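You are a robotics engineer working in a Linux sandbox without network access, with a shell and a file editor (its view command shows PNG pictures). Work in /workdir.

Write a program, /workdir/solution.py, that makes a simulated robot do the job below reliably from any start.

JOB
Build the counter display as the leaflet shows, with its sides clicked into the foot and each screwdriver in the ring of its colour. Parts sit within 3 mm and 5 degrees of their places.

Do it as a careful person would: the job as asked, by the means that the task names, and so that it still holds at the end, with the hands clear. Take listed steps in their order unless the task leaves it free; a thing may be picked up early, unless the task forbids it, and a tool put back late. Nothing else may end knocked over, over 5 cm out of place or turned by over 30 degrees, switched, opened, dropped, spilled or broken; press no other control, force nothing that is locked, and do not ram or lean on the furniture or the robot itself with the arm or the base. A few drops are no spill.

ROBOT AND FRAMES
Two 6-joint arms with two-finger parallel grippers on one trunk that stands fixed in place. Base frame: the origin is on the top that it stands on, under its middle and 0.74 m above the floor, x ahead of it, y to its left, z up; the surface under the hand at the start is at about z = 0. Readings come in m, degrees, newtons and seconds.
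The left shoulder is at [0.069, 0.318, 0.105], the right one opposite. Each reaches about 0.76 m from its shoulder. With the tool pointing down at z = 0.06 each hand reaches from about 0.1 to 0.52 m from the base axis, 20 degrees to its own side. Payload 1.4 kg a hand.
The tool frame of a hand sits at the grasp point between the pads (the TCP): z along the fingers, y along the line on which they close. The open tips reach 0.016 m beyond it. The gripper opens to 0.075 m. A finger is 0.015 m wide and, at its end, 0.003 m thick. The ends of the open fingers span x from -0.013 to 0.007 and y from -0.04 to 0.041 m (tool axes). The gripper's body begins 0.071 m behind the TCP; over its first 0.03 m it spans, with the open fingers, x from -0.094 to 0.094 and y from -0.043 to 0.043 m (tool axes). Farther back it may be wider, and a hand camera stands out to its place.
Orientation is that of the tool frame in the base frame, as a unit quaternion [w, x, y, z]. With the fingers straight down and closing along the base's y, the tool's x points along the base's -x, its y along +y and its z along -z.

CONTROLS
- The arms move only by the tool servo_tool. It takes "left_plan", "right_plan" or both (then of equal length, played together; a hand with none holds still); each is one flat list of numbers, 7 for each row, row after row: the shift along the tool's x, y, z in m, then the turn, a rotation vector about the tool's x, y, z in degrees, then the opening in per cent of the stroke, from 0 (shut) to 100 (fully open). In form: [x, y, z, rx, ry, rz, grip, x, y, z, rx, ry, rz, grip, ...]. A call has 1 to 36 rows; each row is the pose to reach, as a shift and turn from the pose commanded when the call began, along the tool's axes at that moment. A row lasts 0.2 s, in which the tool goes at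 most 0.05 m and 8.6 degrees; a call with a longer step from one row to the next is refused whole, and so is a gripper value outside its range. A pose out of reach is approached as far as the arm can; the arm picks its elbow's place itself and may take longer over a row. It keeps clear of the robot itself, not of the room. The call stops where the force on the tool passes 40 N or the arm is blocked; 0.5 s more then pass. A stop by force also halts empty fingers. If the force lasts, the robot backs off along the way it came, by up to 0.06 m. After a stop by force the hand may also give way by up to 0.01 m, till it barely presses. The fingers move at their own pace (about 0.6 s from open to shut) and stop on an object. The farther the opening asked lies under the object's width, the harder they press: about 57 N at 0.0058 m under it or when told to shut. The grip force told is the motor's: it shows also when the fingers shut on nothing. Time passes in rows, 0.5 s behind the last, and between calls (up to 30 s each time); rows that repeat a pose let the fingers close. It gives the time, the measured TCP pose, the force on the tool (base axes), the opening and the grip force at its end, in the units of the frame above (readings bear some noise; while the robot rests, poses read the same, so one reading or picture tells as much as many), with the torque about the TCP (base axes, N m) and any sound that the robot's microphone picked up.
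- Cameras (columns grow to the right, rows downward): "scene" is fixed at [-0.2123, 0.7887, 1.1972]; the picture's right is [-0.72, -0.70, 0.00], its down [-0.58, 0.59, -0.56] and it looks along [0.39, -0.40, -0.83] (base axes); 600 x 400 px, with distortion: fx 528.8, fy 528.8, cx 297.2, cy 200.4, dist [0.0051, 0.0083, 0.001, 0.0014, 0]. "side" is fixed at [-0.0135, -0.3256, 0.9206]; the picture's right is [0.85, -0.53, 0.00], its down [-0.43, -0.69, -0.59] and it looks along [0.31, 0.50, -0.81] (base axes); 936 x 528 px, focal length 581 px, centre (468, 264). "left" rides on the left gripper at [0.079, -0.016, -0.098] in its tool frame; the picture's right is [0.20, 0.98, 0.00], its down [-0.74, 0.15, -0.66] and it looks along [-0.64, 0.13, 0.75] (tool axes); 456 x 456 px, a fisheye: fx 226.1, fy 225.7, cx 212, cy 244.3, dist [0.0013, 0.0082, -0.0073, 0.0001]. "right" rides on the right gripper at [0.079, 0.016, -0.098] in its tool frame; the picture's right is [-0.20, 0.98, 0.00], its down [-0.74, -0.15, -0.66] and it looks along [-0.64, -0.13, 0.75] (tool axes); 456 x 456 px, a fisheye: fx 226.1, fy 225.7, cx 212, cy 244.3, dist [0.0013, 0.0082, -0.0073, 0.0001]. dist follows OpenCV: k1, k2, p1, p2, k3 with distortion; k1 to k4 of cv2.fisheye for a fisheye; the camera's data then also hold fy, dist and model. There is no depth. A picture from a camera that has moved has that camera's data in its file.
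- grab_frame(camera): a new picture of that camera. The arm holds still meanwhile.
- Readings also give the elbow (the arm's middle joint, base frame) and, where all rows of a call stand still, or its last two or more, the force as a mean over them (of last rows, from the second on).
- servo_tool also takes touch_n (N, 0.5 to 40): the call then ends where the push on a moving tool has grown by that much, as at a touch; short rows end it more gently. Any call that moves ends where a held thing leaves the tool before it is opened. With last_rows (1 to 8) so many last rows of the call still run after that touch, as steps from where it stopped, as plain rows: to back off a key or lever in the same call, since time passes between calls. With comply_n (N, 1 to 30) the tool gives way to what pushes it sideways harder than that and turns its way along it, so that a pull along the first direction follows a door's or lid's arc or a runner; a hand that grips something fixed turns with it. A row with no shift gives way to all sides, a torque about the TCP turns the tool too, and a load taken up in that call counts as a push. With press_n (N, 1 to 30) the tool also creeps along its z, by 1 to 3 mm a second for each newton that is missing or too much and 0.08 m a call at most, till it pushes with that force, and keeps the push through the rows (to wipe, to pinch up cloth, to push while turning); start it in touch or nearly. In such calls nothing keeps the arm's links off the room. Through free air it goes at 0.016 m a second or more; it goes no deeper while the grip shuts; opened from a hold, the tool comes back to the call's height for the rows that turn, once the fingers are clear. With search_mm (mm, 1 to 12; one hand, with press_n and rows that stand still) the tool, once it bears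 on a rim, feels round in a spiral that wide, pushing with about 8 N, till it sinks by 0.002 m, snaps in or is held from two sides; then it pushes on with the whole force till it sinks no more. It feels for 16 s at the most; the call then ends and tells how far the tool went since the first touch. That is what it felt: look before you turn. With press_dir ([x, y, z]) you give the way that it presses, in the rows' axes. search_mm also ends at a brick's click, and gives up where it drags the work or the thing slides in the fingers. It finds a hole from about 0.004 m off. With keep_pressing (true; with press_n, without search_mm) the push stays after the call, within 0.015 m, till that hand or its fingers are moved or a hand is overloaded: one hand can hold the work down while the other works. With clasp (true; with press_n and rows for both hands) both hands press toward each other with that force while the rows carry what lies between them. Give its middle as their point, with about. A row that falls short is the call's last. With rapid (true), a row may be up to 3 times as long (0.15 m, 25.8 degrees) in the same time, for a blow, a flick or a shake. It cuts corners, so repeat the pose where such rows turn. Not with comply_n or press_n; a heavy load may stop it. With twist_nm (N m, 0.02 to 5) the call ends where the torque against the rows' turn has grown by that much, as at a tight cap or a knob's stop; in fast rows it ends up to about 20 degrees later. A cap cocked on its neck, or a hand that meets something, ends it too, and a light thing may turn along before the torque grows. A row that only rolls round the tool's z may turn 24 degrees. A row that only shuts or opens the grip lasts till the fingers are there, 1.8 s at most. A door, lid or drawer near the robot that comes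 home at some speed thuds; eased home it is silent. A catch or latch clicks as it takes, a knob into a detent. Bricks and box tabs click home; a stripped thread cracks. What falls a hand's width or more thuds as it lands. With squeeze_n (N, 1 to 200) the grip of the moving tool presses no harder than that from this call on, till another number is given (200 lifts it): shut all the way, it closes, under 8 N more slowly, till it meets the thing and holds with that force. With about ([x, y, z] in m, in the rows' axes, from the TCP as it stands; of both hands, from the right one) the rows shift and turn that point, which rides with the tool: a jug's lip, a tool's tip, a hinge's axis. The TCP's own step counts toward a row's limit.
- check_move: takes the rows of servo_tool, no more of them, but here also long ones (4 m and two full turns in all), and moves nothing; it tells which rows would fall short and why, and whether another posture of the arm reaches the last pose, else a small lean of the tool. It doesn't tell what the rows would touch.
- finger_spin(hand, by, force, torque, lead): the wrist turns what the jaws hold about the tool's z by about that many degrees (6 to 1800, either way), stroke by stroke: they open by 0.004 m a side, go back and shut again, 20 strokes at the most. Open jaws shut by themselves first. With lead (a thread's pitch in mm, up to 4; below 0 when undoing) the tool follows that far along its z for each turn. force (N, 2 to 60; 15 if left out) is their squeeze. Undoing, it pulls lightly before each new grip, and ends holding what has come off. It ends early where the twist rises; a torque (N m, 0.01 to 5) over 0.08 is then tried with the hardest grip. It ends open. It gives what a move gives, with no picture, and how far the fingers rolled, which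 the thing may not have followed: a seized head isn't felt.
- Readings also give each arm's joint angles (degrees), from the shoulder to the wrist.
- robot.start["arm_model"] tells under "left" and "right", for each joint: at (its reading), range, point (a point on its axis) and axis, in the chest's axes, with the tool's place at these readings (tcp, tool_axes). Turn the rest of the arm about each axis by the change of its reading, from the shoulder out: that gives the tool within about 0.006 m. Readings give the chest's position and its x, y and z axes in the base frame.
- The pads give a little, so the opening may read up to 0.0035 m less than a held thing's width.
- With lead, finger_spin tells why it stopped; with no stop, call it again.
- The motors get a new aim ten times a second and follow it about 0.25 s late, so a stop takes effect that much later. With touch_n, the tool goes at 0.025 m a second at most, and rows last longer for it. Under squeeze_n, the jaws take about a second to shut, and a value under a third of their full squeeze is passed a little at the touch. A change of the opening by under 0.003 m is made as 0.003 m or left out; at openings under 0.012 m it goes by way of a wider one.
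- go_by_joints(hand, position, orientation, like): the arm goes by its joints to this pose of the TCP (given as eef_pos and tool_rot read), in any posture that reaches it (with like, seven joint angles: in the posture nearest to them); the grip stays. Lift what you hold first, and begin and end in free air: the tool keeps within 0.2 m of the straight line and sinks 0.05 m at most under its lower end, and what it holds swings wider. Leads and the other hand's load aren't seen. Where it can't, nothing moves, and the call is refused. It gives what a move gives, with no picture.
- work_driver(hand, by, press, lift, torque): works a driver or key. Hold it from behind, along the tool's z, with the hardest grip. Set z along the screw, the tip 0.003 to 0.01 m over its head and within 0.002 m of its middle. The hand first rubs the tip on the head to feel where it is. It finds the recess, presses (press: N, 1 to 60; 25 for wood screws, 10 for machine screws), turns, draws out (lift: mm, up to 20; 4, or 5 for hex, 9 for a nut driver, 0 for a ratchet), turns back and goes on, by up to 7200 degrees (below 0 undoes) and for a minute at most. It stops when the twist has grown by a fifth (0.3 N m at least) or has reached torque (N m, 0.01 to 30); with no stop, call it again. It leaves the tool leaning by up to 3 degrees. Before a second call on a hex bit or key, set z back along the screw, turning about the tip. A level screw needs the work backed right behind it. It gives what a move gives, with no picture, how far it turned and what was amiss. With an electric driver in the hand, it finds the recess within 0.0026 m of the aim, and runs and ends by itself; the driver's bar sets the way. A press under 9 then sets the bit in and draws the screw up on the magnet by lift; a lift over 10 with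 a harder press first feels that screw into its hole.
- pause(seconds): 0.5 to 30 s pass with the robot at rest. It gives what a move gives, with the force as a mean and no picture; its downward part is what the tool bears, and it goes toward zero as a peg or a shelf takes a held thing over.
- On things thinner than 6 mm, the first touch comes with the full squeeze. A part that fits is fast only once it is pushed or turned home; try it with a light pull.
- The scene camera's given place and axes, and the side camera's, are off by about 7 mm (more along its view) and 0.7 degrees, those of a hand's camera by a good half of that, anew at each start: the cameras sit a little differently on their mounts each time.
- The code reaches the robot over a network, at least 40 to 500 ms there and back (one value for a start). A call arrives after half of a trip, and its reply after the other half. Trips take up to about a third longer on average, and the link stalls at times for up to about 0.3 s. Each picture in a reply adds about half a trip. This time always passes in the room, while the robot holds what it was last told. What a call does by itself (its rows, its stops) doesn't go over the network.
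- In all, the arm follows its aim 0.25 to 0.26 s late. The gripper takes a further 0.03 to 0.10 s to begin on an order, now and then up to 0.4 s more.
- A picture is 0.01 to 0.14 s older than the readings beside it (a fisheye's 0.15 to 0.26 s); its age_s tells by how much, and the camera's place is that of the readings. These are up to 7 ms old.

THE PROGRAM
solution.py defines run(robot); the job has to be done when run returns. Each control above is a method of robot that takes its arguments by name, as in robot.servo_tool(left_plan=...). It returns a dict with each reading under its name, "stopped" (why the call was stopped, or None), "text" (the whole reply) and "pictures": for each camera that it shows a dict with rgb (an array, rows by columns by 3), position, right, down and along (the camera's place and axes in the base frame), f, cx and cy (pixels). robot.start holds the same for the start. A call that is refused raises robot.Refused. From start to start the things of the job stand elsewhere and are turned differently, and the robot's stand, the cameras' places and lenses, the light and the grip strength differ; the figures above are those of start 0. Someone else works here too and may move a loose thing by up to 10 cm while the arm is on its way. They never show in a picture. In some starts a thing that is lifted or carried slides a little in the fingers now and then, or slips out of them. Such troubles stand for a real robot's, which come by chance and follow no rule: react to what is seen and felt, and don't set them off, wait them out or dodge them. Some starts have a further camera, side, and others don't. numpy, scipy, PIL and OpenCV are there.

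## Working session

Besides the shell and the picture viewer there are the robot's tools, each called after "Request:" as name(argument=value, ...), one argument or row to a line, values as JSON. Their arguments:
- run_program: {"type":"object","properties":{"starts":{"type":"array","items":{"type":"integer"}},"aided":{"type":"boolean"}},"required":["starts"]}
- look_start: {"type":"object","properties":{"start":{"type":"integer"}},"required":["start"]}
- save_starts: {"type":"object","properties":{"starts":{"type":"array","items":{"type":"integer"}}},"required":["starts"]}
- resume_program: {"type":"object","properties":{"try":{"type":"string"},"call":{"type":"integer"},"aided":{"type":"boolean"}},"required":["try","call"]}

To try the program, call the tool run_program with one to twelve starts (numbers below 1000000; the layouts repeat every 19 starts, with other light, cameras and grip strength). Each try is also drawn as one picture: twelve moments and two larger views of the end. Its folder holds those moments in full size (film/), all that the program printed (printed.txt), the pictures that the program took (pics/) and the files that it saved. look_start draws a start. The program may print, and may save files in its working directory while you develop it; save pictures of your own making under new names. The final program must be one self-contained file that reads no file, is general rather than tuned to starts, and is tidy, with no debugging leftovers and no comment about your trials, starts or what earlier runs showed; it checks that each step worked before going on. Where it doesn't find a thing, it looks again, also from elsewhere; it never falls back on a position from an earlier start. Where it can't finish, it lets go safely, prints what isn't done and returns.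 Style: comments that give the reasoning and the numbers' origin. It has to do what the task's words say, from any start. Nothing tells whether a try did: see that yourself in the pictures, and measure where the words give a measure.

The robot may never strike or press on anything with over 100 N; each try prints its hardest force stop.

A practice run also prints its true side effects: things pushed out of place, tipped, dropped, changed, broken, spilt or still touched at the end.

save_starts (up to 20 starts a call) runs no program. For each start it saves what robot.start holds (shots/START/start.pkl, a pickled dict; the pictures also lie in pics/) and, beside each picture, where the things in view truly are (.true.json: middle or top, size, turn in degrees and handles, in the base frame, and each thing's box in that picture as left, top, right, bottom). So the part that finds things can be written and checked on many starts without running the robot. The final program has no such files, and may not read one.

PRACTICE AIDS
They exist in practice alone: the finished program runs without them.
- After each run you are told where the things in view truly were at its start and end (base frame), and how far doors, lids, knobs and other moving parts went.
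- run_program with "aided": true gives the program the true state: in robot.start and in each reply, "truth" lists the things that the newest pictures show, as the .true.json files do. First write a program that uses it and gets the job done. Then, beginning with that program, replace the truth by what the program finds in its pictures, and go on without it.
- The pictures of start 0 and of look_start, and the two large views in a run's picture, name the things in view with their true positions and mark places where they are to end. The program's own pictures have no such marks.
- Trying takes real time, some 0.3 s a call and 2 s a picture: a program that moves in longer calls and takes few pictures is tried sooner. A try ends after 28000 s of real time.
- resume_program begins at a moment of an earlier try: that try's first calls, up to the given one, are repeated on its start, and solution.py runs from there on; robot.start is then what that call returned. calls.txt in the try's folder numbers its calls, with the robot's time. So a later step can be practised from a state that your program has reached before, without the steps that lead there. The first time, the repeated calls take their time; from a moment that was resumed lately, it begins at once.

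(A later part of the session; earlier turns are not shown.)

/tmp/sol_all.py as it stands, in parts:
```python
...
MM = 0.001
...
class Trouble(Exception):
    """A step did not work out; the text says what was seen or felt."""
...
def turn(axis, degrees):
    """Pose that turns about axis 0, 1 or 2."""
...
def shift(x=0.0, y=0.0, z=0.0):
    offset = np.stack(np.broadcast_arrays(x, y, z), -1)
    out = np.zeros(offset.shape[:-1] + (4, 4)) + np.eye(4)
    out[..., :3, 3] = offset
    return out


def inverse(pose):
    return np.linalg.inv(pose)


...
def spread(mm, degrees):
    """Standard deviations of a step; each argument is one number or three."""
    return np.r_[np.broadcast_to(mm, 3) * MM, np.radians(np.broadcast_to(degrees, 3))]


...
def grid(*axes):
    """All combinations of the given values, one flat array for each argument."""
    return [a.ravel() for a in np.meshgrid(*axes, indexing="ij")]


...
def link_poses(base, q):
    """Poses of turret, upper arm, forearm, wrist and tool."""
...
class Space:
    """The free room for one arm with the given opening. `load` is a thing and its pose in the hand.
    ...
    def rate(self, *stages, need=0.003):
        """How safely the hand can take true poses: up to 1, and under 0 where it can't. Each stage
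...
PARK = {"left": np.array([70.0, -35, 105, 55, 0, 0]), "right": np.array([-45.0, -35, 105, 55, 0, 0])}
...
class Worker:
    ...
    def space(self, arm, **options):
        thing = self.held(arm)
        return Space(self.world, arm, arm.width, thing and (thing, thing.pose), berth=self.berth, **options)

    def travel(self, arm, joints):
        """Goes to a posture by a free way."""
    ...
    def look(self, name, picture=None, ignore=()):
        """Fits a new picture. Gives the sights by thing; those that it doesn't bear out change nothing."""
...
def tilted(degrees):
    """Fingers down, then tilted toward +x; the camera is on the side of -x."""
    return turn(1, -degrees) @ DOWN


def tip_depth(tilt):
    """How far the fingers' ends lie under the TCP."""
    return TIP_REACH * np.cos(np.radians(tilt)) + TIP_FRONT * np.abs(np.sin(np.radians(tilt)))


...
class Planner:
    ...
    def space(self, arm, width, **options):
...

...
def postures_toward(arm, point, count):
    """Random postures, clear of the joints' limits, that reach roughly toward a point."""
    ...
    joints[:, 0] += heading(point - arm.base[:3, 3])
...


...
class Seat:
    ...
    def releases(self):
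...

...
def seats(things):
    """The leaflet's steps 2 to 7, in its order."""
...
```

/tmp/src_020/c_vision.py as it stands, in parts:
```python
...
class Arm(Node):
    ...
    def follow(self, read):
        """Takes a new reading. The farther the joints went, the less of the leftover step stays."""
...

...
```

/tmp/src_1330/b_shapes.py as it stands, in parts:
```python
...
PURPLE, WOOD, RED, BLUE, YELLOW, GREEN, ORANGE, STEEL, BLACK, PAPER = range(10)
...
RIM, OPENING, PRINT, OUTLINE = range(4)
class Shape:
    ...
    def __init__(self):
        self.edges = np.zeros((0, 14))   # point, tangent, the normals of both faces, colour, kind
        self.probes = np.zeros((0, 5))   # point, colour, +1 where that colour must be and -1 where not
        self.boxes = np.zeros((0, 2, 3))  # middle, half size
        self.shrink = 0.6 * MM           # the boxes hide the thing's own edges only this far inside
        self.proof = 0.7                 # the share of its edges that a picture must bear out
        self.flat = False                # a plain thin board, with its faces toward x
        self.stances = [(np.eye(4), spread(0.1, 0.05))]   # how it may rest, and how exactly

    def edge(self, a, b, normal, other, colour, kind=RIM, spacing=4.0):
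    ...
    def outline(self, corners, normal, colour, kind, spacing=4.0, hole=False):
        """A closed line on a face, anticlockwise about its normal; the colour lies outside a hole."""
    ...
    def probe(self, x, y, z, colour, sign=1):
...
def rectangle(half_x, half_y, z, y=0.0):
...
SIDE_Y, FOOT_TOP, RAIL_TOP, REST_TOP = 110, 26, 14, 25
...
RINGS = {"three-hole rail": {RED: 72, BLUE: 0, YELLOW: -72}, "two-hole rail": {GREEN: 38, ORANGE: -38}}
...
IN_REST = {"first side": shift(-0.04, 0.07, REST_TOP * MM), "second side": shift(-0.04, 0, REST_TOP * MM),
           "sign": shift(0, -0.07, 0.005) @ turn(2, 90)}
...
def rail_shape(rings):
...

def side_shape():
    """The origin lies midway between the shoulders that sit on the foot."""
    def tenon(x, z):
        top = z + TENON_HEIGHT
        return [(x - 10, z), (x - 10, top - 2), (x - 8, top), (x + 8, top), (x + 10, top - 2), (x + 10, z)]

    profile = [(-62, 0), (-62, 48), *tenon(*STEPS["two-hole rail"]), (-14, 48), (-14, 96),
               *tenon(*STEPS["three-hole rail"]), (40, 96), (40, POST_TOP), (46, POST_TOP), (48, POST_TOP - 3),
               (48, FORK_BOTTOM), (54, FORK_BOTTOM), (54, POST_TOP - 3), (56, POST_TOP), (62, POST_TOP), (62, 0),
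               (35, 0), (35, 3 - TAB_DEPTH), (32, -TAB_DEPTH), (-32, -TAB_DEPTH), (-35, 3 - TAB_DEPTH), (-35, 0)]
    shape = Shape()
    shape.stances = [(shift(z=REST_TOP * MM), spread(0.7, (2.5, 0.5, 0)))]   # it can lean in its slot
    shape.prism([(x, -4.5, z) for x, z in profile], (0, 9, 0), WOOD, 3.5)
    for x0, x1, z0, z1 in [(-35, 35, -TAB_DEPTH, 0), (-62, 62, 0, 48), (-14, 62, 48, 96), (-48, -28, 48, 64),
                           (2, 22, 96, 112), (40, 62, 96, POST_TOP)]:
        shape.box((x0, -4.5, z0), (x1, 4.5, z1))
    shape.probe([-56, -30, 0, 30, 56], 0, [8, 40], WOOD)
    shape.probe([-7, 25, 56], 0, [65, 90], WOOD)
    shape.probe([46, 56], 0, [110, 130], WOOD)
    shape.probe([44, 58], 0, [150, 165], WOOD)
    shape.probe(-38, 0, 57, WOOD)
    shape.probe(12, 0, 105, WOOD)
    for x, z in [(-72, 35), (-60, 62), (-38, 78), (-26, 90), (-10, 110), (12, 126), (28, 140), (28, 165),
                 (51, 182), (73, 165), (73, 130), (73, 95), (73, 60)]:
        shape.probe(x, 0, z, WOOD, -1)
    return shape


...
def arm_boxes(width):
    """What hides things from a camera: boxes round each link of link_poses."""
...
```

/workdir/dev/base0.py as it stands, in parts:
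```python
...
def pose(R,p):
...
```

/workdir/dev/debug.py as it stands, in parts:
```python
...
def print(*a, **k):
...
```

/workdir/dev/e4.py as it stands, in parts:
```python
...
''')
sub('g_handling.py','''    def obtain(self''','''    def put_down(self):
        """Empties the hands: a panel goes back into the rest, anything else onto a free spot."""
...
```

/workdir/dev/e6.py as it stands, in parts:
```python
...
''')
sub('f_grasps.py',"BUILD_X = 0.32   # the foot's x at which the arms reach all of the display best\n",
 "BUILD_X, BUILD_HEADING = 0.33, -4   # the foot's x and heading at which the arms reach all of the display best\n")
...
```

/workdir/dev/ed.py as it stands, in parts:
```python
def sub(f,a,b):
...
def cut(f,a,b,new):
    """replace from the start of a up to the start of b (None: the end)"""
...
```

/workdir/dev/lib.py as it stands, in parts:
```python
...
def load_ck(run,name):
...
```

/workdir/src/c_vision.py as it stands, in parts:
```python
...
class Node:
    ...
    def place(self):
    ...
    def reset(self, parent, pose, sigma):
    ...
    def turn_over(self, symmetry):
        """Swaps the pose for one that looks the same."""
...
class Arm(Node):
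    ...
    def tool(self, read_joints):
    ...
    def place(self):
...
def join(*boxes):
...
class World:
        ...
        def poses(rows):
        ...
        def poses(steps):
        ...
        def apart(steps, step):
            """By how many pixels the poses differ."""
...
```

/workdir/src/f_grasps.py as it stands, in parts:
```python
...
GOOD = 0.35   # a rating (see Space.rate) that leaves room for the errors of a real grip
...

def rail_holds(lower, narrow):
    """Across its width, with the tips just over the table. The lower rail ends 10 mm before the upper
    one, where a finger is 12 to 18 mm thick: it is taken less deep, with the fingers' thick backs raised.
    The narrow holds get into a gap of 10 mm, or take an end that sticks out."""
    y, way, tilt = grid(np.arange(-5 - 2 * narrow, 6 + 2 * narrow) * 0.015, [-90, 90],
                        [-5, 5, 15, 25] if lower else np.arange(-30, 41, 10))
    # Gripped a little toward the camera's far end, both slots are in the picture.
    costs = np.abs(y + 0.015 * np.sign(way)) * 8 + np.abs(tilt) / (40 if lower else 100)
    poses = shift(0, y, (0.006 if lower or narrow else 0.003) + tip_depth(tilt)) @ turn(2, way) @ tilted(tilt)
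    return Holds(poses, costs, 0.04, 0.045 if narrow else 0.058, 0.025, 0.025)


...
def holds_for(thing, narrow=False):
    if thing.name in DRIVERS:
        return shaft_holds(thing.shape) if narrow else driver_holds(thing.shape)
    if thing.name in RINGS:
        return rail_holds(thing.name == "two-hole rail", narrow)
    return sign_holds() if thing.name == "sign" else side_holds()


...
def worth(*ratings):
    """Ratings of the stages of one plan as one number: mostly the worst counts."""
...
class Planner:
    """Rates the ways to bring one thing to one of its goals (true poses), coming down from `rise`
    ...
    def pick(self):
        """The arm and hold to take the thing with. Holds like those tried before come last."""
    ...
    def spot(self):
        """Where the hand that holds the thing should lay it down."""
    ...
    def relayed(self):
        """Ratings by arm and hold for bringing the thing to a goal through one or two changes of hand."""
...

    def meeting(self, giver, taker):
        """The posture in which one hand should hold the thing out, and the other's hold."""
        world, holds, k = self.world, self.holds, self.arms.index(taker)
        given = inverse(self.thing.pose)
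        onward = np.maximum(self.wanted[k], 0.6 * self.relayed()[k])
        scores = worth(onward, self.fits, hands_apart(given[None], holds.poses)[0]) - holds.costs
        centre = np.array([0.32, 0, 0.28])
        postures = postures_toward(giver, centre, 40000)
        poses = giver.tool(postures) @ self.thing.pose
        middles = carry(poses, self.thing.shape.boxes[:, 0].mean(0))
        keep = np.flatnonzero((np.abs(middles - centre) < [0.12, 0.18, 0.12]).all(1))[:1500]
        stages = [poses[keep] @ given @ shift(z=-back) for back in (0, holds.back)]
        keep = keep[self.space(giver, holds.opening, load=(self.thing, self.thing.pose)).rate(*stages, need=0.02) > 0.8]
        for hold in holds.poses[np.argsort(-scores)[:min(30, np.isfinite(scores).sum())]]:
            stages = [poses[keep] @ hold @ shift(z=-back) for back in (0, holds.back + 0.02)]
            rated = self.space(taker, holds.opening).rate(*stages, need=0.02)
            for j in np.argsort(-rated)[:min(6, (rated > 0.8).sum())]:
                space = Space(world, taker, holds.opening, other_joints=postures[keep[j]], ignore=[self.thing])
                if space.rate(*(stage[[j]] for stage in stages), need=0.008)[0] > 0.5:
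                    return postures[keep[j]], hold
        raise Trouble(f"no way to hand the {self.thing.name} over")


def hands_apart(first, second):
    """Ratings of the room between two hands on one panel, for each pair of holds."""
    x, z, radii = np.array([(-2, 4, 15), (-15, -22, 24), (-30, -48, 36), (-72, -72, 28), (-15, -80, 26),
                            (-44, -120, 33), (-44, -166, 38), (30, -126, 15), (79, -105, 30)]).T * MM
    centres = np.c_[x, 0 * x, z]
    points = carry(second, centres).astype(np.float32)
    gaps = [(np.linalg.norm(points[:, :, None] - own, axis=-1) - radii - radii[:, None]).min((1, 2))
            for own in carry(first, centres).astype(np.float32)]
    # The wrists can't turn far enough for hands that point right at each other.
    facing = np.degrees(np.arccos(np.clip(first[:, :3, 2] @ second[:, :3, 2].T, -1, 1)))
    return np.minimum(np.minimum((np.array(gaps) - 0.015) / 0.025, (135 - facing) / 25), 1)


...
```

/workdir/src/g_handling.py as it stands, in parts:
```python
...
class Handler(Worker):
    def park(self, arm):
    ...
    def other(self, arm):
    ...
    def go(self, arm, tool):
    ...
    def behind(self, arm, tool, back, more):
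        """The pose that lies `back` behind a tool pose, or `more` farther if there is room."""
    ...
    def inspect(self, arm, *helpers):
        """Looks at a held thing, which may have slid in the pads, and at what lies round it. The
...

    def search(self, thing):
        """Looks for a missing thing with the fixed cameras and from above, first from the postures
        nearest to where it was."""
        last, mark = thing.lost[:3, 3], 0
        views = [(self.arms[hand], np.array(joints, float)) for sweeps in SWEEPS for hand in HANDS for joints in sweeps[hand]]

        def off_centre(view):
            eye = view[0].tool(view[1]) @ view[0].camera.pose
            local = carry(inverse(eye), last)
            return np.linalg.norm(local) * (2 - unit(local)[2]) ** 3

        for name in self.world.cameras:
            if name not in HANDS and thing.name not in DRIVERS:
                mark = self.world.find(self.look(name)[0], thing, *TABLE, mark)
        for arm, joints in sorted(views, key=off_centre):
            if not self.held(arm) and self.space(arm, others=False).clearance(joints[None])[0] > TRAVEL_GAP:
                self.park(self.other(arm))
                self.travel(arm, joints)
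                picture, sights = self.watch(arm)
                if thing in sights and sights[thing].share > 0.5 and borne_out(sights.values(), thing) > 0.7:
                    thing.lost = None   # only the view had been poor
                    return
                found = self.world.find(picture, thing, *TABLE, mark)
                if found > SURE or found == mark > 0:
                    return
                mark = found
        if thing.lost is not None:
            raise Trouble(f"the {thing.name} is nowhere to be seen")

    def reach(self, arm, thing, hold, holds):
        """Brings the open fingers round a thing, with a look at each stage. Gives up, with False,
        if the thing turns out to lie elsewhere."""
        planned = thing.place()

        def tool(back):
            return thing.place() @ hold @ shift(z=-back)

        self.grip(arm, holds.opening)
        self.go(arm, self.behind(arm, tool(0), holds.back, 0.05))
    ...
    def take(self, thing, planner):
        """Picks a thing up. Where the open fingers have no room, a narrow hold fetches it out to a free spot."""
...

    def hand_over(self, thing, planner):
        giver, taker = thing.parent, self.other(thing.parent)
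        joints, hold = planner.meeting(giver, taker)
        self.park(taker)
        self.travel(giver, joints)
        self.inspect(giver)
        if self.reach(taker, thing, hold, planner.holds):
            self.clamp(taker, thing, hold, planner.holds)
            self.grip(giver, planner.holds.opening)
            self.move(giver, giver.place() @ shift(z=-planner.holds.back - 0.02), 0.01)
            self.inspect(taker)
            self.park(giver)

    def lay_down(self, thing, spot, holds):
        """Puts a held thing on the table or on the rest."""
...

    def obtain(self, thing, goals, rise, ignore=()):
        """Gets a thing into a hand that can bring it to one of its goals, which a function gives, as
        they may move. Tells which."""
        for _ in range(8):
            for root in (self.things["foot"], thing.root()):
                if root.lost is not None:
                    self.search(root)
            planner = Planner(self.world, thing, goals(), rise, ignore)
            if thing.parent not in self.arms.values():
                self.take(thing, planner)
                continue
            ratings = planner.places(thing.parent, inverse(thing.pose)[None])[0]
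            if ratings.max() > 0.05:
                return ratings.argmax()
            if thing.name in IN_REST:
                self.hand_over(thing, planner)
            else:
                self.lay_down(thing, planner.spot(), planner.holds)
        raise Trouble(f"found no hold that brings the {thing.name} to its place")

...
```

```bash
cd /workdir; cp -r src src_final_071
python3 - <<'P'
exec(open('dev/ed.py').read())
sub('b_shapes.py','''        self.flat = False                # a plain thin board, with its faces toward x
''','''        self.flat = False                # a plain thin board, with its faces toward x
        self.overturned = False          # a rail that shows its underside
''')
sub('b_shapes.py','''def side_shape():''','''OVER = shift(z=RAIL_TOP * MM) @ turn(1, 180)   # from a rail's axes to those of its underside, and back


def overturned_rail_shape():
    """A rail that lies on its rings, in the axes of its plain underside. Its ends look alike."""
    shape = rail_shape({})
    shape.overturned = True
    for y in (-SIDE_Y, SIDE_Y):
        shape.outline(rectangle(10.3, 4.9, 0, y)[::-1], (0, 0, -1), WOOD, OPENING, 2.5, hole=True)
    shape.probe([-12, 12], [y for rings in RINGS.values() for y in rings.values()], RAIL_TOP, WOOD)
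    return shape


def side_shape():''')
sub('f_grasps.py','rail_holds(thing.name == "two-hole rail", narrow)','rail_holds(thing.name == "two-hole rail" and not thing.shape.overturned, narrow)')
sub('f_grasps.py','''    def meeting(self, giver, taker):
        """The posture in which one hand should hold the thing out, and the other's hold."""
        world, holds, k = self.world, self.holds, self.arms.index(taker)
        given = inverse(self.thing.pose)
        onward = np.maximum(self.wanted[k], 0.6 * self.relayed()[k])
        scores = worth(onward, self.fits, hands_apart(given[None], holds.poses)[0]) - holds.costs
''','''    def offers(self, taker):
        """The holds with which a hand may take the thing over, and how well it could go on with each."""
        return self.holds.poses, np.maximum(self.wanted, 0.6 * self.relayed())[self.arms.index(taker)]

    def meeting(self, giver, taker):
        """The posture in which one hand should hold the thing out, and the other's hold."""
        world, holds, given = self.world, self.holds, inverse(self.thing.pose)
        offered, onward = self.offers(taker)
        scores = worth(onward, self.fits, hands_apart(given[None], offered)[0]) - holds.costs
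''')
sub('f_grasps.py','for hold in holds.poses[np.argsort(-scores)[:min(30','for hold in offered[np.argsort(-scores)[:min(30')
sub('f_grasps.py','''def hands_apart(first, second):
    """Ratings of the room between two hands on one panel, for each pair of holds."""''','''class Turner(Planner):
    """Plans for an overturned rail. Its goals are the holds with which the other hand takes it from the far side."""

    def __init__(self, world, rail):
        super().__init__(world, rail, OVER @ holds_for(rail).poses, 0)

    def places(self, arm, holds):
        return np.minimum(hands_apart(holds, self.goals), self.fits)

    def offers(self, taker):
        return self.goals, self.fits


def hands_apart(first, second):
    """Ratings of the room between two hands on one part, for each pair of holds."""''')
sub('g_handling.py','''    def search(self, thing):
        """Looks for a missing thing with the fixed cameras and from above, first from the postures
        nearest to where it was."""''','''    def sweep(self, thing):
        """Looks for a missing thing with the fixed cameras and from above, first from the postures
        nearest to where it was."""''')
sub('g_handling.py','''                mark = found
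        if thing.lost is not None:
''','''                mark = found

    def search(self, thing):
        """Finds a missing thing. A rail may have turned over in a fall, so then its other face is looked for."""
        self.sweep(thing)
        if thing.lost is not None and thing.name in RINGS:
            before, thing.parent, thing.pose = (thing.parent, thing.pose, thing.shape), None, None
            thing.shape = rail_shape(RINGS[thing.name]) if thing.shape.overturned else overturned_rail_shape()
            self.sweep(thing)
            if thing.lost is not None:
                thing.parent, thing.pose, thing.shape = before
        if thing.lost is not None:
''')
sub('g_handling.py','''    def obtain(self, thing, goals, rise, ignore=()):''','''    def turn_up(self, rail):
        """Gets an overturned rail into a hand that holds it from its ringed side."""
        for _ in range(8):
            planner = Turner(self.world, rail)
            if rail.parent not in self.arms.values():
                self.take(rail, planner)
            elif rail.pose[2, 2] > 0:   # the fingers point toward its underside
                rail.turn_over(OVER)
                rail.shape = rail_shape(RINGS[rail.name])
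                return
            elif planner.places(rail.parent, inverse(rail.pose)[None]).max() > GOOD:
                self.hand_over(rail, planner)
            else:
                self.lay_down(rail, planner.spot(), planner.holds)
        raise Trouble(f"the {rail.name} can't be turned back")

    def obtain(self, thing, goals, rise, ignore=()):''')
sub('g_handling.py','''            planner = Planner(self.world, thing, goals(), rise, ignore)
            if thing.parent not in''','''            turned = thing.shape.overturned
            if turned:
                self.turn_up(thing)
            planner = Planner(self.world, thing, goals(), rise, ignore)
            if thing.parent not in''')
sub('g_handling.py','''            if ratings.max() > 0.05:
                return ratings.argmax()''','''            if ratings.max() > 0.05 and not turned:   # only a look at all its rings tells a turned rail's ends apart
                return ratings.argmax()''')
P
cat > dev/t140.py <<'P'
exec(open('/workdir/dev/lib.py').read())
for run,ck in (('070_start198','second'),('070_start190','second'),('070_start163','second'),('070_start167','second')):
  for name in RINGS:
    w=load_ck(run,ck); rail=w.things[name]; rail.shape=overturned_rail_shape()
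    for a in w.arms.values(): a.follow(link_poses(a.base,PARK[a.name])[-1])
    t=time.time(); p=Turner(w.world,rail)
    try:
        arm,hold=p.pick(); print(run,name,rail.place()[:2,3],'pick',arm.name,hold[:3,3]*1e3,hold[:3,2],'rating',p.places(arm,hold[None]).max().round(2),round(time.time()-t,1))
        rail.reset(arm,inverse(hold),spread(1,1)); t=time.time()
        q,h=Turner(w.world,rail).meeting(arm,w.other(arm)); print('   meet',q.round(),h[:3,3]*1e3,h[:3,2],round(time.time()-t,1))
        taker=w.other(arm); rail.reset(taker,inverse(h),spread(1,1)); print('   far side',rail.pose[2,2]>0)
        rail.turn_over(OVER); rail.shape=rail_shape(RINGS[name]); seat=next(s for s in w.seats if s.part is rail)
        print('   spot',Planner(w.world,rail,seat.releases(),seat.rise,seat.ignore).spot()[:3,3])
    except Trouble as e: print('   TROUBLE',e)
P
python3 dev/t140.py
```

```text
070_start198 three-hole rail [0.46 0.36] pick left [ 0.    0.   20.36] [ 0.    0.5  -0.87] rating 1.0 0.3
   meet [-34. -31. 139. -31.   8. -81.] [  0.   -75.    -5.76] [-0.    0.64  0.77] 1.0
   far side True
   TROUBLE no place to lay the three-hole rail down
070_start198 two-hole rail [0.09 0.49] pick left [ 0.    0.   20.36] [ 0.    0.5  -0.87] rating 1.0 0.2
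   meet [-34. -31. 139. -31.   8. -81.] [  0.   -75.    -5.76] [-0.    0.64  0.77] 1.0
   far side True
   TROUBLE no place to lay the two-hole rail down
070_start190 three-hole rail [0.49 0.13] pick left [ 0.   15.   19.76] [ 0.   -0.64 -0.77] rating 1.0 0.3
   meet [-35.   1. 114. -28.  48. -75.] [  0.   -60.    -6.36] [-0.   -0.5   0.87] 1.0
   far side True
   spot [ 0.15 -0.05  0.  ]
070_start190 two-hole rail [0.15 0.21] pick right [ 0.   15.   19.76] [ 0.   -0.64 -0.77] rating 1.0 0.2
   meet [ 31. -27. 130. -27. -37.  97.] [  0.   -60.    -6.36] [-0.   -0.5   0.87] 0.9
   far side True
   spot [0.11 0.12 0.  ]
070_start163 three-hole rail [ 0.47 -0.01] pick left [ 0.   15.   19.76] [ 0.   -0.64 -0.77] rating 1.0 0.3
   meet [-35.   1. 114. -28.  48. -75.] [  0.   -60.    -6.36] [-0.   -0.5   0.87] 1.0
   far side True
   TROUBLE no place to lay the three-hole rail down
070_start163 two-hole rail [0.1  0.02] pick right [ 0.   15.   19.76] [ 0.   -0.64 -0.77] rating 1.0 0.2
   meet [ 25. -34. 115.  23. -36.  69.] [  0.   -60.    -6.36] [-0.   -0.5   0.87] 0.7
   far side True
   spot [ 0.14 -0.02  0.  ]
070_start167 three-hole rail [0.46 0.2 ] pick left [ 0.   15.   19.76] [ 0.   -0.64 -0.77] rating 1.0 0.3
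   meet [-35. -11.  93.  21.  31. -65.] [  0.   -60.    -6.36] [-0.   -0.5   0.87] 0.8
   far side True
   spot [0.12 0.03 0.  ]
070_start167 two-hole rail [0.2  0.22] pick right [ 0.    0.   20.36] [ 0.    0.5  -0.87] rating 1.0 0.2
   meet [ 17.   9.  79.  18. -57.  56.] [  0.   -75.    -5.76] [-0.    0.64  0.77] 0.7
   far side True
   spot [0.17 0.61 0.  ]
```

```bash
cd /workdir
python3 - <<'P'
exec(open('dev/ed.py').read())
sub('b_shapes.py','''    for y in (-SIDE_Y, SIDE_Y):
        shape.outline(rectangle(10.3, 4.9, 0, y)[::-1], (0, 0, -1), WOOD, OPENING, 2.5, hole=True)
    shape.probe([-12, 12], [y for''','''    shape.probe([-12, 12], [y for''')
sub('f_grasps.py','''    """Plans for an overturned rail. Its goals are the holds with which the other hand takes it from the far side."""

    def __init__(self, world, rail):
        super().__init__(world, rail, OVER @ holds_for(rail).poses, 0)

    def places(self, arm, holds):
        return np.minimum(hands_apart(holds, self.goals), self.fits)

    def offers(self, taker):
        return self.goals, self.fits
''','''    """Plans for an overturned rail: the other hand has to get at it from the far side. Its goals are
    that hand's holds; those for the lower rail tilt least, so what suits them suits both rails."""

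    def __init__(self, world, rail):
        super().__init__(world, rail, OVER @ rail_holds(lower=True, narrow=False).poses, 0)

    def places(self, arm, holds):
        return hands_apart(holds, self.goals)

    def offers(self, taker):
        return OVER @ self.holds.poses, self.fits
''')
sub('g_handling.py','''    def hand_over(self, thing, planner):
        giver, taker = thing.parent, self.other(thing.parent)
        joints, hold = planner.meeting(giver, taker)
        self.park(taker)
        self.travel(giver, joints)
        self.inspect(giver)
        if self.reach(''','''    def hold_out(self, thing, planner):
        """Holds a thing out to the other hand. Gives both hands, and the hold that is offered."""
        giver, taker = thing.parent, self.other(thing.parent)
        joints, hold = planner.meeting(giver, taker)
        self.park(taker)
        self.travel(giver, joints)
        self.inspect(giver)
        return giver, taker, hold

    def hand_over(self, thing, planner):
        giver, taker, hold = self.hold_out(thing, planner)
        if self.reach(''')
cut('g_handling.py','''    def turn_up(self, rail):''','''    def obtain(self''','''    def show_rings(self, rail, planner):
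        """Shows an overturned rail's rings to the other hand, which tells its ends apart. From then on
        it counts as a plain case of a hold that doesn't serve."""
        _, viewer, hold = self.hold_out(rail, planner)
        self.go(viewer, self.behind(viewer, rail.place() @ hold, planner.holds.back + 0.02, 0.04))
        picture, shape, ways = self.look(viewer.name)[0], rail_shape(RINGS[rail.name]), OVER @ turn(2, np.array([0, 180]))
        values = picture.probe(shape, rail.place() @ ways, viewer.camera.place(), self.world.arm_boxes())[0]
        if np.ptp(values) < 0.2:   # one outer ring in full view makes a difference of 0.5 or more
            raise Trouble(f"the rings of the {rail.name} can't be made out")
        rail.turn_over(ways[values.argmax()])
        rail.shape = shape

''')
cut('g_handling.py','''            turned = thing.shape.overturned''','''        raise Trouble(f"found no hold that''','''            overturned = thing.shape.overturned
            planner = Turner(self.world, thing) if overturned else Planner(self.world, thing, goals(), rise, ignore)
            if thing.parent not in self.arms.values():
                self.take(thing, planner)
                continue
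            ratings = planner.places(thing.parent, inverse(thing.pose)[None])[0]
            if overturned and ratings.max() > GOOD:
                self.show_rings(thing, planner)
            elif not overturned and ratings.max() > 0.05:
                return ratings.argmax()
            else:
                self.change_hold(thing, planner)
''')
sub('g_handling.py','''    def show_rings(self''','''    def change_hold(self, thing, planner):
        """A panel changes hands. Anything else is laid down, but a rail changes hands too if it can't be."""
        if thing.name not in IN_REST:
            try:
                spot = planner.spot()
            except Trouble:
                if thing.name not in RINGS or thing.shape.overturned:
                    raise
            else:
                return self.lay_down(thing, spot, planner.holds)
        self.hand_over(thing, planner)

    def show_rings(self''')
P
cat dev/ed.py; sed -n '/def change_hold/,/def recover/p' src/g_handling.py
cat > dev/t140.py <<'P'
exec(open('/workdir/dev/lib.py').read())
for run,ck in (('070_start198','second'),('070_start190','second'),('070_start163','second'),('070_start167','second'),('070_start168','second')):
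  for name in RINGS:
   for end in (0,180):
    w=load_ck(run,ck); rail=w.things[name]; rail.shape=overturned_rail_shape(); seat=next(s for s in w.seats if s.part is rail)
    if name=='two-hole rail': w.seats[2].part.reset(w.seats[2].base,w.seats[2].goal,spread(.2,.1))
    for a in w.arms.values(): a.follow(link_poses(a.base,PARK[a.name])[-1])
    t=time.time(); p=Turner(w.world,rail); out=[run,name,end]
    try:
        arm,hold=p.pick(); out+=['pick',arm.name,hold[1,3].round(3),hold[1,2].round(2),p.places(arm,hold[None]).max().round(2)]
        rail.reset(arm,inverse(hold),spread(1,1))
        q,h=Turner(w.world,rail).meeting(arm,w.other(arm))
        rail.turn_over(OVER@turn(2,end)); rail.shape=rail_shape(RINGS[name])
        for k in range(4):
            p=Planner(w.world,rail,seat.releases(),seat.rise,seat.ignore); r=p.places(rail.parent,inverse(rail.pose)[None]).max()
            if r>.05: out+=['GOAL',r.round(2)]; break
            try: out+=['spot',p.spot()[:3,3]]; break
            except Trouble: pass
            q,h=p.meeting(rail.parent,w.other(rail.parent)); out+=['hand',h[1,3].round(3),h[1,2].round(2)]
            rail.reset(w.other(rail.parent),inverse(h),spread(1,1))
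    except Trouble as e: out+=['TROUBLE',e]
    print(*out,round(time.time()-t,1))
P
python3 dev/t140.py
```

```text
def sub(f,a,b):
    f='/workdir/src/'+f if '/' not in f else f
    s=open(f).read()
    assert s.count(a)==1,(f,a[:60],s.count(a))
    open(f,'w').write(s.replace(a,b))
def cut(f,a,b,new):
    """replace from the start of a up to the start of b (None: the end)"""
    f='/workdir/src/'+f if '/' not in f else f
    s=open(f).read()
    assert s.count(a)==1,(f,a[:60],s.count(a))
    i=s.index(a);j=len(s) if b is None else s.index(b,i+1)
    open(f,'w').write(s[:i]+new+s[j:])
    def change_hold(self, thing, planner):
        """A panel changes hands. Anything else is laid down, but a rail changes hands too if it can't be."""
        if thing.name not in IN_REST:
            try:
                spot = planner.spot()
            except Trouble:
                if thing.name not in RINGS or thing.shape.overturned:
                    raise
            else:
                return self.lay_down(thing, spot, planner.holds)
        self.hand_over(thing, planner)

    def show_rings(self, rail, planner):
        """Shows an overturned rail's rings to the other hand, which tells its ends apart. From then on
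        it counts as a plain case of a hold that doesn't serve."""
        _, viewer, hold = self.hold_out(rail, planner)
        self.go(viewer, self.behind(viewer, rail.place() @ hold, planner.holds.back + 0.02, 0.04))
        picture, shape, ways = self.look(viewer.name)[0], rail_shape(RINGS[rail.name]), OVER @ turn(2, np.array([0, 180]))
        values = picture.probe(shape, rail.place() @ ways, viewer.camera.place(), self.world.arm_boxes())[0]
        if np.ptp(values) < 0.2:   # one outer ring in full view makes a difference of 0.5 or more
            raise Trouble(f"the rings of the {rail.name} can't be made out")
        rail.turn_over(ways[values.argmax()])
        rail.shape = shape

    def obtain(self, thing, goals, rise, ignore=()):
        """Gets a thing into a hand that can bring it to one of its goals, which a function gives, as
        they may move. Tells which."""
        for _ in range(8):
            for root in (self.things["foot"], thing.root()):
                if root.lost is not None:
                    self.search(root)
            overturned = thing.shape.overturned
            planner = Turner(self.world, thing) if overturned else Planner(self.world, thing, goals(), rise, ignore)
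            if thing.parent not in self.arms.values():
                self.take(thing, planner)
                continue
            ratings = planner.places(thing.parent, inverse(thing.pose)[None])[0]
            if overturned and ratings.max() > GOOD:
                self.show_rings(thing, planner)
            elif not overturned and ratings.max() > 0.05:
                return ratings.argmax()
            else:
                self.change_hold(thing, planner)
        raise Trouble(f"found no hold that brings the {thing.name} to its place")

    def recover(self):
070_start198 three-hole rail 0 pick left -0.015 0.64 0.8 TROUBLE no way to hand the three-hole rail over 2.7
070_start198 three-hole rail 180 pick left -0.015 0.64 0.8 TROUBLE no way to hand the three-hole rail over 2.4
070_start198 two-hole rail 0 pick left 0.015 0.64 0.8 TROUBLE no way to hand the two-hole rail over 2.8
070_start198 two-hole rail 180 pick left 0.015 0.64 0.8 hand 0.075 -0.42 hand -0.075 0.42 spot [0.17 0.6  0.  ] 4.7
070_start190 three-hole rail 0 pick left 0.015 -0.64 0.8 TROUBLE no way to hand the three-hole rail over 2.1
070_start190 three-hole rail 180 pick left 0.015 -0.64 0.8 hand -0.06 0.17 spot [ 0.15 -0.06  0.  ] 2.3
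070_start190 two-hole rail 0 pick right 0.015 -0.64 0.8 hand 0.075 -0.42 GOAL 1.0 2.1
070_start190 two-hole rail 180 pick right 0.015 -0.64 0.8 TROUBLE no way to hand the two-hole rail over 1.9
070_start163 three-hole rail 0 pick left 0.015 -0.64 0.8 TROUBLE no way to hand the three-hole rail over 1.9
070_start163 three-hole rail 180 pick left 0.015 -0.64 0.8 hand 0.045 0.64 GOAL 0.97 1.8
070_start163 two-hole rail 0 pick right 0.015 -0.64 0.8 hand 0.075 -0.42 GOAL 1.0 2.6
070_start163 two-hole rail 180 pick right 0.015 -0.64 0.8 TROUBLE no way to hand the two-hole rail over 2.6
070_start167 three-hole rail 0 pick left 0.015 -0.64 0.8 TROUBLE no way to hand the three-hole rail over 3.9
070_start167 three-hole rail 180 pick left 0.015 -0.64 0.8 TROUBLE no way to hand the three-hole rail over 2.6
070_start167 two-hole rail 0 pick right 0.0 0.64 0.8 hand 0.06 0.42 GOAL 1.0 2.5
070_start167 two-hole rail 180 pick right 0.0 0.64 0.8 hand 0.06 -0.26 GOAL 0.91 2.4
070_start168 three-hole rail 0 pick left -0.015 0.64 0.8 TROUBLE no way to hand the three-hole rail over 2.0
070_start168 three-hole rail 180 pick left -0.015 0.64 0.8 TROUBLE no way to hand the three-hole rail over 1.8
070_start168 two-hole rail 0 pick left 0.0 -0.5 0.4 TROUBLE no way to hand the two-hole rail over 2.1
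070_start168 two-hole rail 180 pick left 0.0 -0.5 0.4 TROUBLE no way to hand the two-hole rail over 2.3
```

```bash
cd /workdir
cat > dev/t141.py <<'P'
exec(open('/workdir/dev/lib.py').read())
w=load_ck('070_start190','second'); rail=w.things['three-hole rail']; world=w.world
for a in w.arms.values(): a.follow(link_poses(a.base,PARK[a.name])[-1])
giver,taker=w.arms['left'],w.arms['right']
p=Planner(world,rail,rail.place()[None],0); holds=p.holds
for gt in (50,40,30,-30,-40):
    given=shift(0,0,.003+tip_depth(gt))@turn(2,90)@tilted(gt); rail.reset(giver,inverse(given),spread(1,1))
    centre=np.array([.32,0,.28]); postures=postures_toward(giver,centre,40000); poses=giver.tool(postures)@rail.pose
    keep=np.flatnonzero((np.abs(poses[:,:3,3]-centre)<[.12,.18,.12]).all(1))[:1500]
    keep=keep[p.space(giver,holds.opening,load=(rail,rail.pose)).rate(*[poses[keep]@given@shift(z=-b) for b in (0,holds.back)],need=.02)>.8]
    row=[]
    for way in (90,-90):
      for tt in (-40,-30,-20,15,20,25,30,40):
        h=OVER@shift(0,.06*np.sign(given[1,2])*-1,.003+tip_depth(tt))@turn(2,way)@tilted(tt)
        f=np.degrees(np.arccos(h[:3,2]@given[:3,2]))
        if f>136: continue
        r=p.space(taker,holds.opening).rate(*[poses[keep]@h@shift(z=-b) for b in (0,holds.back+.02)],need=.02)
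        row.append(f'{way}/{tt}:f{f:.0f} a{hands_apart(given[None],h[None])[0,0]:.1f} n{(r>.8).sum()}')
    print(gt,len(keep),' | '.join(row))
P
python3 dev/t141.py
```

```text
50 894 90/15:f115 a0.6 n14 | 90/20:f110 a0.6 n17 | 90/25:f105 a0.6 n17 | 90/30:f100 a0.6 n17 | 90/40:f90 a0.3 n18 | -90/-40:f90 a-1.2 n60 | -90/-30:f100 a-0.7 n59 | -90/-20:f110 a-0.4 n54
40 913 90/15:f125 a0.4 n18 | 90/20:f120 a0.6 n14 | 90/25:f115 a0.8 n17 | 90/30:f110 a0.8 n20 | 90/40:f100 a0.8 n18 | -90/-40:f100 a-0.3 n60 | -90/-30:f110 a0.1 n57 | -90/-20:f120 a0.5 n54
30 897 90/15:f135 a0.0 n12 | 90/20:f130 a0.2 n12 | 90/25:f125 a0.4 n13 | 90/30:f120 a0.6 n15 | 90/40:f110 a0.7 n15 | -90/-40:f110 a0.6 n54 | -90/-30:f120 a0.6 n59 | -90/-20:f130 a0.2 n47
-30 825 90/-40:f110 a-0.7 n79 | 90/-30:f120 a-0.6 n75 | 90/-20:f130 a-0.6 n66 | -90/-30:fnan a-1.8 n1 | -90/15:f135 a-0.6 n18 | -90/20:f130 a-0.6 n19 | -90/25:f125 a-0.6 n21 | -90/30:f120 a-0.6 n18 | -90/40:f110 a-0.6 n20
-40 849 90/-40:f100 a-1.1 n94 | 90/-30:f110 a-1.1 n100 | 90/-20:f120 a-1.0 n89 | -90/15:f125 a-1.0 n14 | -90/20:f120 a-1.0 n14 | -90/25:f115 a-1.0 n13 | -90/30:f110 a-1.0 n14 | -90/40:f100 a-1.0 n23/workdir/dev/t141.py:15: RuntimeWarning: invalid value encountered in arccos
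  f=np.degrees(np.arccos(h[:3,2]@given[:3,2]))
```

```bash
cd /workdir
cat > dev/t142.py <<'P'
exec(open('/workdir/dev/lib.py').read())
for run,name,end in (('070_start198','three-hole rail',0),('070_start168','three-hole rail',0),('070_start190','two-hole rail',180)):
    w=load_ck(run,'second'); rail=w.things[name]; rail.shape=overturned_rail_shape(); seat=next(s for s in w.seats if s.part is rail); world=w.world
    if name=='two-hole rail': w.seats[2].part.reset(w.seats[2].base,w.seats[2].goal,spread(.2,.1))
    for a in w.arms.values(): a.follow(link_poses(a.base,PARK[a.name])[-1])
    p=Turner(w.world,rail); giver,hold=p.pick(); taker=w.other(giver)
    rail.reset(giver,inverse(hold),spread(1,1)); rail.turn_over(OVER@turn(2,end)); rail.shape=rail_shape(RINGS[name])
    p=Planner(w.world,rail,seat.releases(),seat.rise,seat.ignore); holds=p.holds; given=inverse(rail.pose)
    offered,onward=p.offers(taker); ap=hands_apart(given[None],offered)[0]
    scores=worth(onward,p.fits,ap)-holds.costs
    print(run,name,giver.name,'given',given[1,3],given[:3,2],'finite',np.isfinite(scores).sum(),'apart>0',(ap>0).sum(),'onward>0',(onward>0).sum(),'wanted',(p.wanted>0).sum(1))
    centre=np.array([.32,0,.28]); postures=postures_toward(giver,centre,40000); poses=giver.tool(postures)@rail.pose
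    keep=np.flatnonzero((np.abs(poses[:,:3,3]-centre)<[.12,.18,.12]).all(1))[:1500]
    keep=keep[p.space(giver,holds.opening,load=(rail,rail.pose)).rate(*[poses[keep]@given@shift(z=-b) for b in (0,holds.back)],need=.02)>.8]
    for k in np.argsort(-ap)[:14]:
        h=offered[k]; stages=[poses[keep]@h@shift(z=-b) for b in (0,holds.back+.02)]
        r=p.space(taker,holds.opening).rate(*stages,need=.02)
        fin=[Space(world,taker,holds.opening,other_joints=postures[keep[j]],ignore=[rail]).rate(*(s[[j]] for s in stages),need=.008)[0] for j in np.argsort(-r)[:min(6,(r>.8).sum())]]
        print('  ',h[1,3].round(3),h[1,2].round(2),h[1,0].round(1),'ap',ap[k].round(2),'onward',onward[k].round(2),'n',(r>.8).sum(),np.round(fin,1))
P
python3 dev/t142.py
```

```text
070_start198 three-hole rail left given -0.015 [0.   0.64 0.77] finite 0 apart>0 34 onward>0 0 wanted [27  0]
   0.06 0.5 -0.9 ap 1.0 onward -0.27 n 25 [1. 1. 1. 1. 1. 1.]
   0.075 0.5 -0.9 ap 0.94 onward -0.27 n 25 [1. 1. 1. 1. 1. 1.]
   -0.075 0.5 -0.9 ap 0.77 onward -0.23 n 12 [1. 1. 1. 1. 1. 1.]
   -0.075 0.64 -0.8 ap 0.76 onward -0.02 n 16 [1. 1. 1. 1. 1. 1.]
   0.045 0.64 -0.8 ap 0.76 onward -0.3 n 28 [1. 1. 1. 1. 1. 1.]
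   0.045 0.5 -0.9 ap 0.74 onward -0.27 n 25 [1. 1. 1. 1. 1. 1.]
   0.06 0.64 -0.8 ap 0.73 onward -0.27 n 31 [1. 1. 1. 1. 1. 1.]
   -0.075 0.34 -0.9 ap 0.6 onward -0.27 n 11 [1. 1. 1. 1. 1. 1.]
   0.06 0.34 -0.9 ap 0.6 onward -0.27 n 17 [1. 1. 1. 1. 1. 1.]
   0.075 0.34 -0.9 ap 0.6 onward -0.27 n 16 [1. 1. 1. 1. 1. 1.]
   0.045 0.34 -0.9 ap 0.6 onward -0.27 n 17 [1. 1. 1. 1. 1. 1.]
   -0.075 0.34 0.9 ap 0.51 onward -0.18 n 41 [1. 1. 1. 1. 1. 1.]
   -0.06 0.34 0.9 ap 0.34 onward -0.27 n 46 [1. 1. 1. 1. 1. 1.]
   0.075 0.64 -0.8 ap 0.32 onward -0.27 n 33 [1. 1. 1. 1. 1. 1.]
070_start168 three-hole rail left given -0.015 [0.   0.64 0.77] finite 0 apart>0 34 onward>0 0 wanted [24  0]
   0.06 0.5 -0.9 ap 1.0 onward -0.26 n 17 [1. 1. 1. 1. 1. 1.]
   0.075 0.5 -0.9 ap 0.94 onward -0.2 n 16 [1. 1. 1. 1. 1. 1.]
   -0.075 0.5 -0.9 ap 0.77 onward -0.23 n 9 [1.  1.  1.  1.  1.  0.9]
   -0.075 0.64 -0.8 ap 0.76 onward -0.06 n 13 [1. 1. 1. 1. 1. 1.]
   0.045 0.64 -0.8 ap 0.76 onward -0.3 n 21 [1. 1. 1. 1. 1. 1.]
   0.045 0.5 -0.9 ap 0.74 onward -0.26 n 19 [1. 1. 1. 1. 1. 1.]
   0.06 0.64 -0.8 ap 0.73 onward -0.26 n 20 [1. 1. 1. 1. 1. 1.]
   -0.075 0.34 -0.9 ap 0.6 onward -0.26 n 8 [1. 1. 1. 1. 1. 1.]
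   0.06 0.34 -0.9 ap 0.6 onward -0.26 n 12 [1. 1. 1. 1. 1. 1.]
   0.075 0.34 -0.9 ap 0.6 onward -0.21 n 12 [1. 1. 1. 1. 1. 1.]
   0.045 0.34 -0.9 ap 0.6 onward -0.26 n 13 [1. 1. 1. 1. 1. 1.]
   -0.075 0.34 0.9 ap 0.51 onward -0.18 n 32 [1. 1. 1. 1. 1. 1.]
   -0.06 0.34 0.9 ap 0.34 onward -0.26 n 34 [1. 1. 1. 1. 1. 1.]
   0.075 0.64 -0.8 ap 0.32 onward -0.26 n 21 [1. 1. 1. 1. 1. 1.]
070_start190 two-hole rail right given -0.015 [-0.    0.64  0.77] finite 0 apart>0 12 onward>0 44 wanted [44 12]
   -0.075 0.42 -0.9 ap 0.8 onward -0.21 n 13 [1. 1. 1. 1. 1. 1.]
   0.06 0.42 -0.9 ap 0.8 onward -0.32 n 14 [1. 1. 1. 1. 1. 1.]
   0.075 0.42 -0.9 ap 0.8 onward -0.32 n 15 [1. 1. 1. 1. 1. 1.]
   0.045 0.42 -0.9 ap 0.77 onward -0.29 n 14 [1. 1. 1. 1. 1. 1.]
   0.06 0.26 -1.0 ap 0.4 onward -0.31 n 11 [1. 1. 1. 1. 1. 1.]
   -0.075 0.26 -1.0 ap 0.4 onward -0.21 n 12 [1. 1. 1. 1. 1. 1.]
   0.045 0.26 -1.0 ap 0.4 onward -0.34 n 12 [1. 1. 1. 1. 1. 1.]
   0.075 0.26 -1.0 ap 0.4 onward -0.33 n 11 [1. 1. 1. 1. 1. 1.]
   -0.06 0.26 -1.0 ap 0.28 onward -0.21 n 12 [1. 1. 1. 1. 1. 1.]
   -0.06 0.42 -0.9 ap 0.27 onward -0.21 n 14 [1. 1. 1. 1. 1. 1.]
   0.03 0.42 -0.9 ap 0.23 onward -0.23 n 12 [1. 1. 1. 1. 1. 1.]
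   0.03 0.26 -1.0 ap 0.2 onward -0.34 n 12 [1. 1. 1. 1. 1. 1.]
   -0.075 0.09 1.0 ap 0.0 onward -0.21 n 34 [1. 1. 1. 1. 1. 1.]
   0.03 0.09 -1.0 ap 0.0 onward -0.33 n 8 [1. 1. 1. 1. 1. 1.]
```

```bash
cd /workdir
python3 - <<'P'
exec(open('dev/ed.py').read())
sub('f_grasps.py','def rail_holds(lower, narrow):','def rail_holds(lower, narrow=False, ends=False):')
sub('f_grasps.py','''    The narrow holds get into a gap of 10 mm, or take an end that sticks out."""
    y, way, tilt = grid(np.arange(-5 - 2 * narrow, 6 + 2 * narrow) * 0.015, [-90, 90],''','''    The narrow holds get into a gap of 10 mm."""
    y, way, tilt = grid(np.arange(-5 - 2 * ends, 6 + 2 * ends) * 0.015, [-90, 90],''')
sub('f_grasps.py','''        return rail_holds(thing.name == "two-hole rail" and not thing.shape.overturned, narrow)
''','''        # The very ends are for a rail that is hemmed in, or to leave room for a second change of hands.
        from_below = isinstance(thing.parent, Arm) and thing.pose[2, 2] > 0
        return rail_holds(thing.name == "two-hole rail" and not thing.shape.overturned, narrow, narrow or from_below)
''')
sub('f_grasps.py','rail_holds(lower=True, narrow=False)','rail_holds(lower=True)')
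P
python3 dev/t140.py
```

```text
070_start198 three-hole rail 0 pick left -0.015 0.64 0.8 hand -0.075 0.64 TROUBLE no way to hand the three-hole rail over 3.1
070_start198 three-hole rail 180 pick left -0.015 0.64 0.8 hand 0.075 -0.64 TROUBLE no way to hand the three-hole rail over 2.8
070_start198 two-hole rail 0 pick left 0.015 0.64 0.8 hand -0.09 0.42 TROUBLE no way to hand the two-hole rail over 3.1
070_start198 two-hole rail 180 pick left 0.015 0.64 0.8 hand 0.09 -0.26 hand -0.075 0.42 spot [0.17 0.6  0.  ] 3.5
070_start190 three-hole rail 0 pick left 0.015 -0.64 0.8 hand -0.06 -0.17 spot [ 0.15 -0.06  0.  ] 2.5
070_start190 three-hole rail 180 pick left 0.015 -0.64 0.8 hand -0.06 0.17 spot [ 0.15 -0.06  0.  ] 2.5
070_start190 two-hole rail 0 pick right 0.015 -0.64 0.8 hand 0.075 -0.42 GOAL 1.0 1.9
070_start190 two-hole rail 180 pick right 0.015 -0.64 0.8 hand 0.105 0.26 spot [0.46 0.19 0.  ] 3.1
070_start163 three-hole rail 0 pick left 0.015 -0.64 0.8 hand 0.06 -0.17 spot [ 0.19 -0.07  0.  ] 3.3
070_start163 three-hole rail 180 pick left 0.015 -0.64 0.8 hand 0.045 0.64 GOAL 0.97 3.1
070_start163 two-hole rail 0 pick right 0.015 -0.64 0.8 hand 0.075 -0.42 GOAL 1.0 3.1
070_start163 two-hole rail 180 pick right 0.015 -0.64 0.8 hand 0.105 0.26 spot [0.46 0.   0.  ] 3.3
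070_start167 three-hole rail 0 pick left 0.015 -0.64 0.8 hand 0.075 -0.64 spot [0.13 0.03 0.  ] 4.3
070_start167 three-hole rail 180 pick left 0.015 -0.64 0.8 hand -0.075 0.64 spot [0.13 0.03 0.  ] 2.1
070_start167 two-hole rail 0 pick right 0.0 0.64 0.8 hand 0.06 0.42 GOAL 1.0 1.8
070_start167 two-hole rail 180 pick right 0.0 0.64 0.8 hand 0.06 -0.26 GOAL 0.91 2.6
070_start168 three-hole rail 0 pick left -0.015 0.64 0.8 hand -0.075 0.64 spot [0.13 0.18 0.  ] 2.9
070_start168 three-hole rail 180 pick left -0.015 0.64 0.8 TROUBLE no way to hand the three-hole rail over 2.5
070_start168 two-hole rail 0 pick left 0.0 -0.5 0.4 TROUBLE no way to hand the two-hole rail over 2.7
070_start168 two-hole rail 180 pick left 0.0 -0.5 0.4 TROUBLE no way to hand the two-hole rail over 2.0
```

```bash
cd /workdir; md5sum solution.py final_071.py; ls; wc -l src/* solution.py; diff -rq src src_final_071
```

```text
9be90a3e6e2ce7d7a90dbf812f97f902  solution.py
9be90a3e6e2ce7d7a90dbf812f97f902  final_071.py
__pycache__
dev
final_071.py
pics
runs
shots
solution.py
src
src_bak_1700
src_bak_1930
src_bak_2005
src_final_071
start0
v
   193 src/a_geometry.py
   282 src/b_shapes.py
   691 src/c_vision.py
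   148 src/d_planner.py
   221 src/e_robot.py
   357 src/f_grasps.py
   269 src/g_handling.py
   453 src/h_job.py
  2557 solution.py
  5171 total
Files src/b_shapes.py and src_final_071/b_shapes.py differ
Files src/f_grasps.py and src_final_071/f_grasps.py differ
Files src/g_handling.py and src_final_071/g_handling.py differ
```

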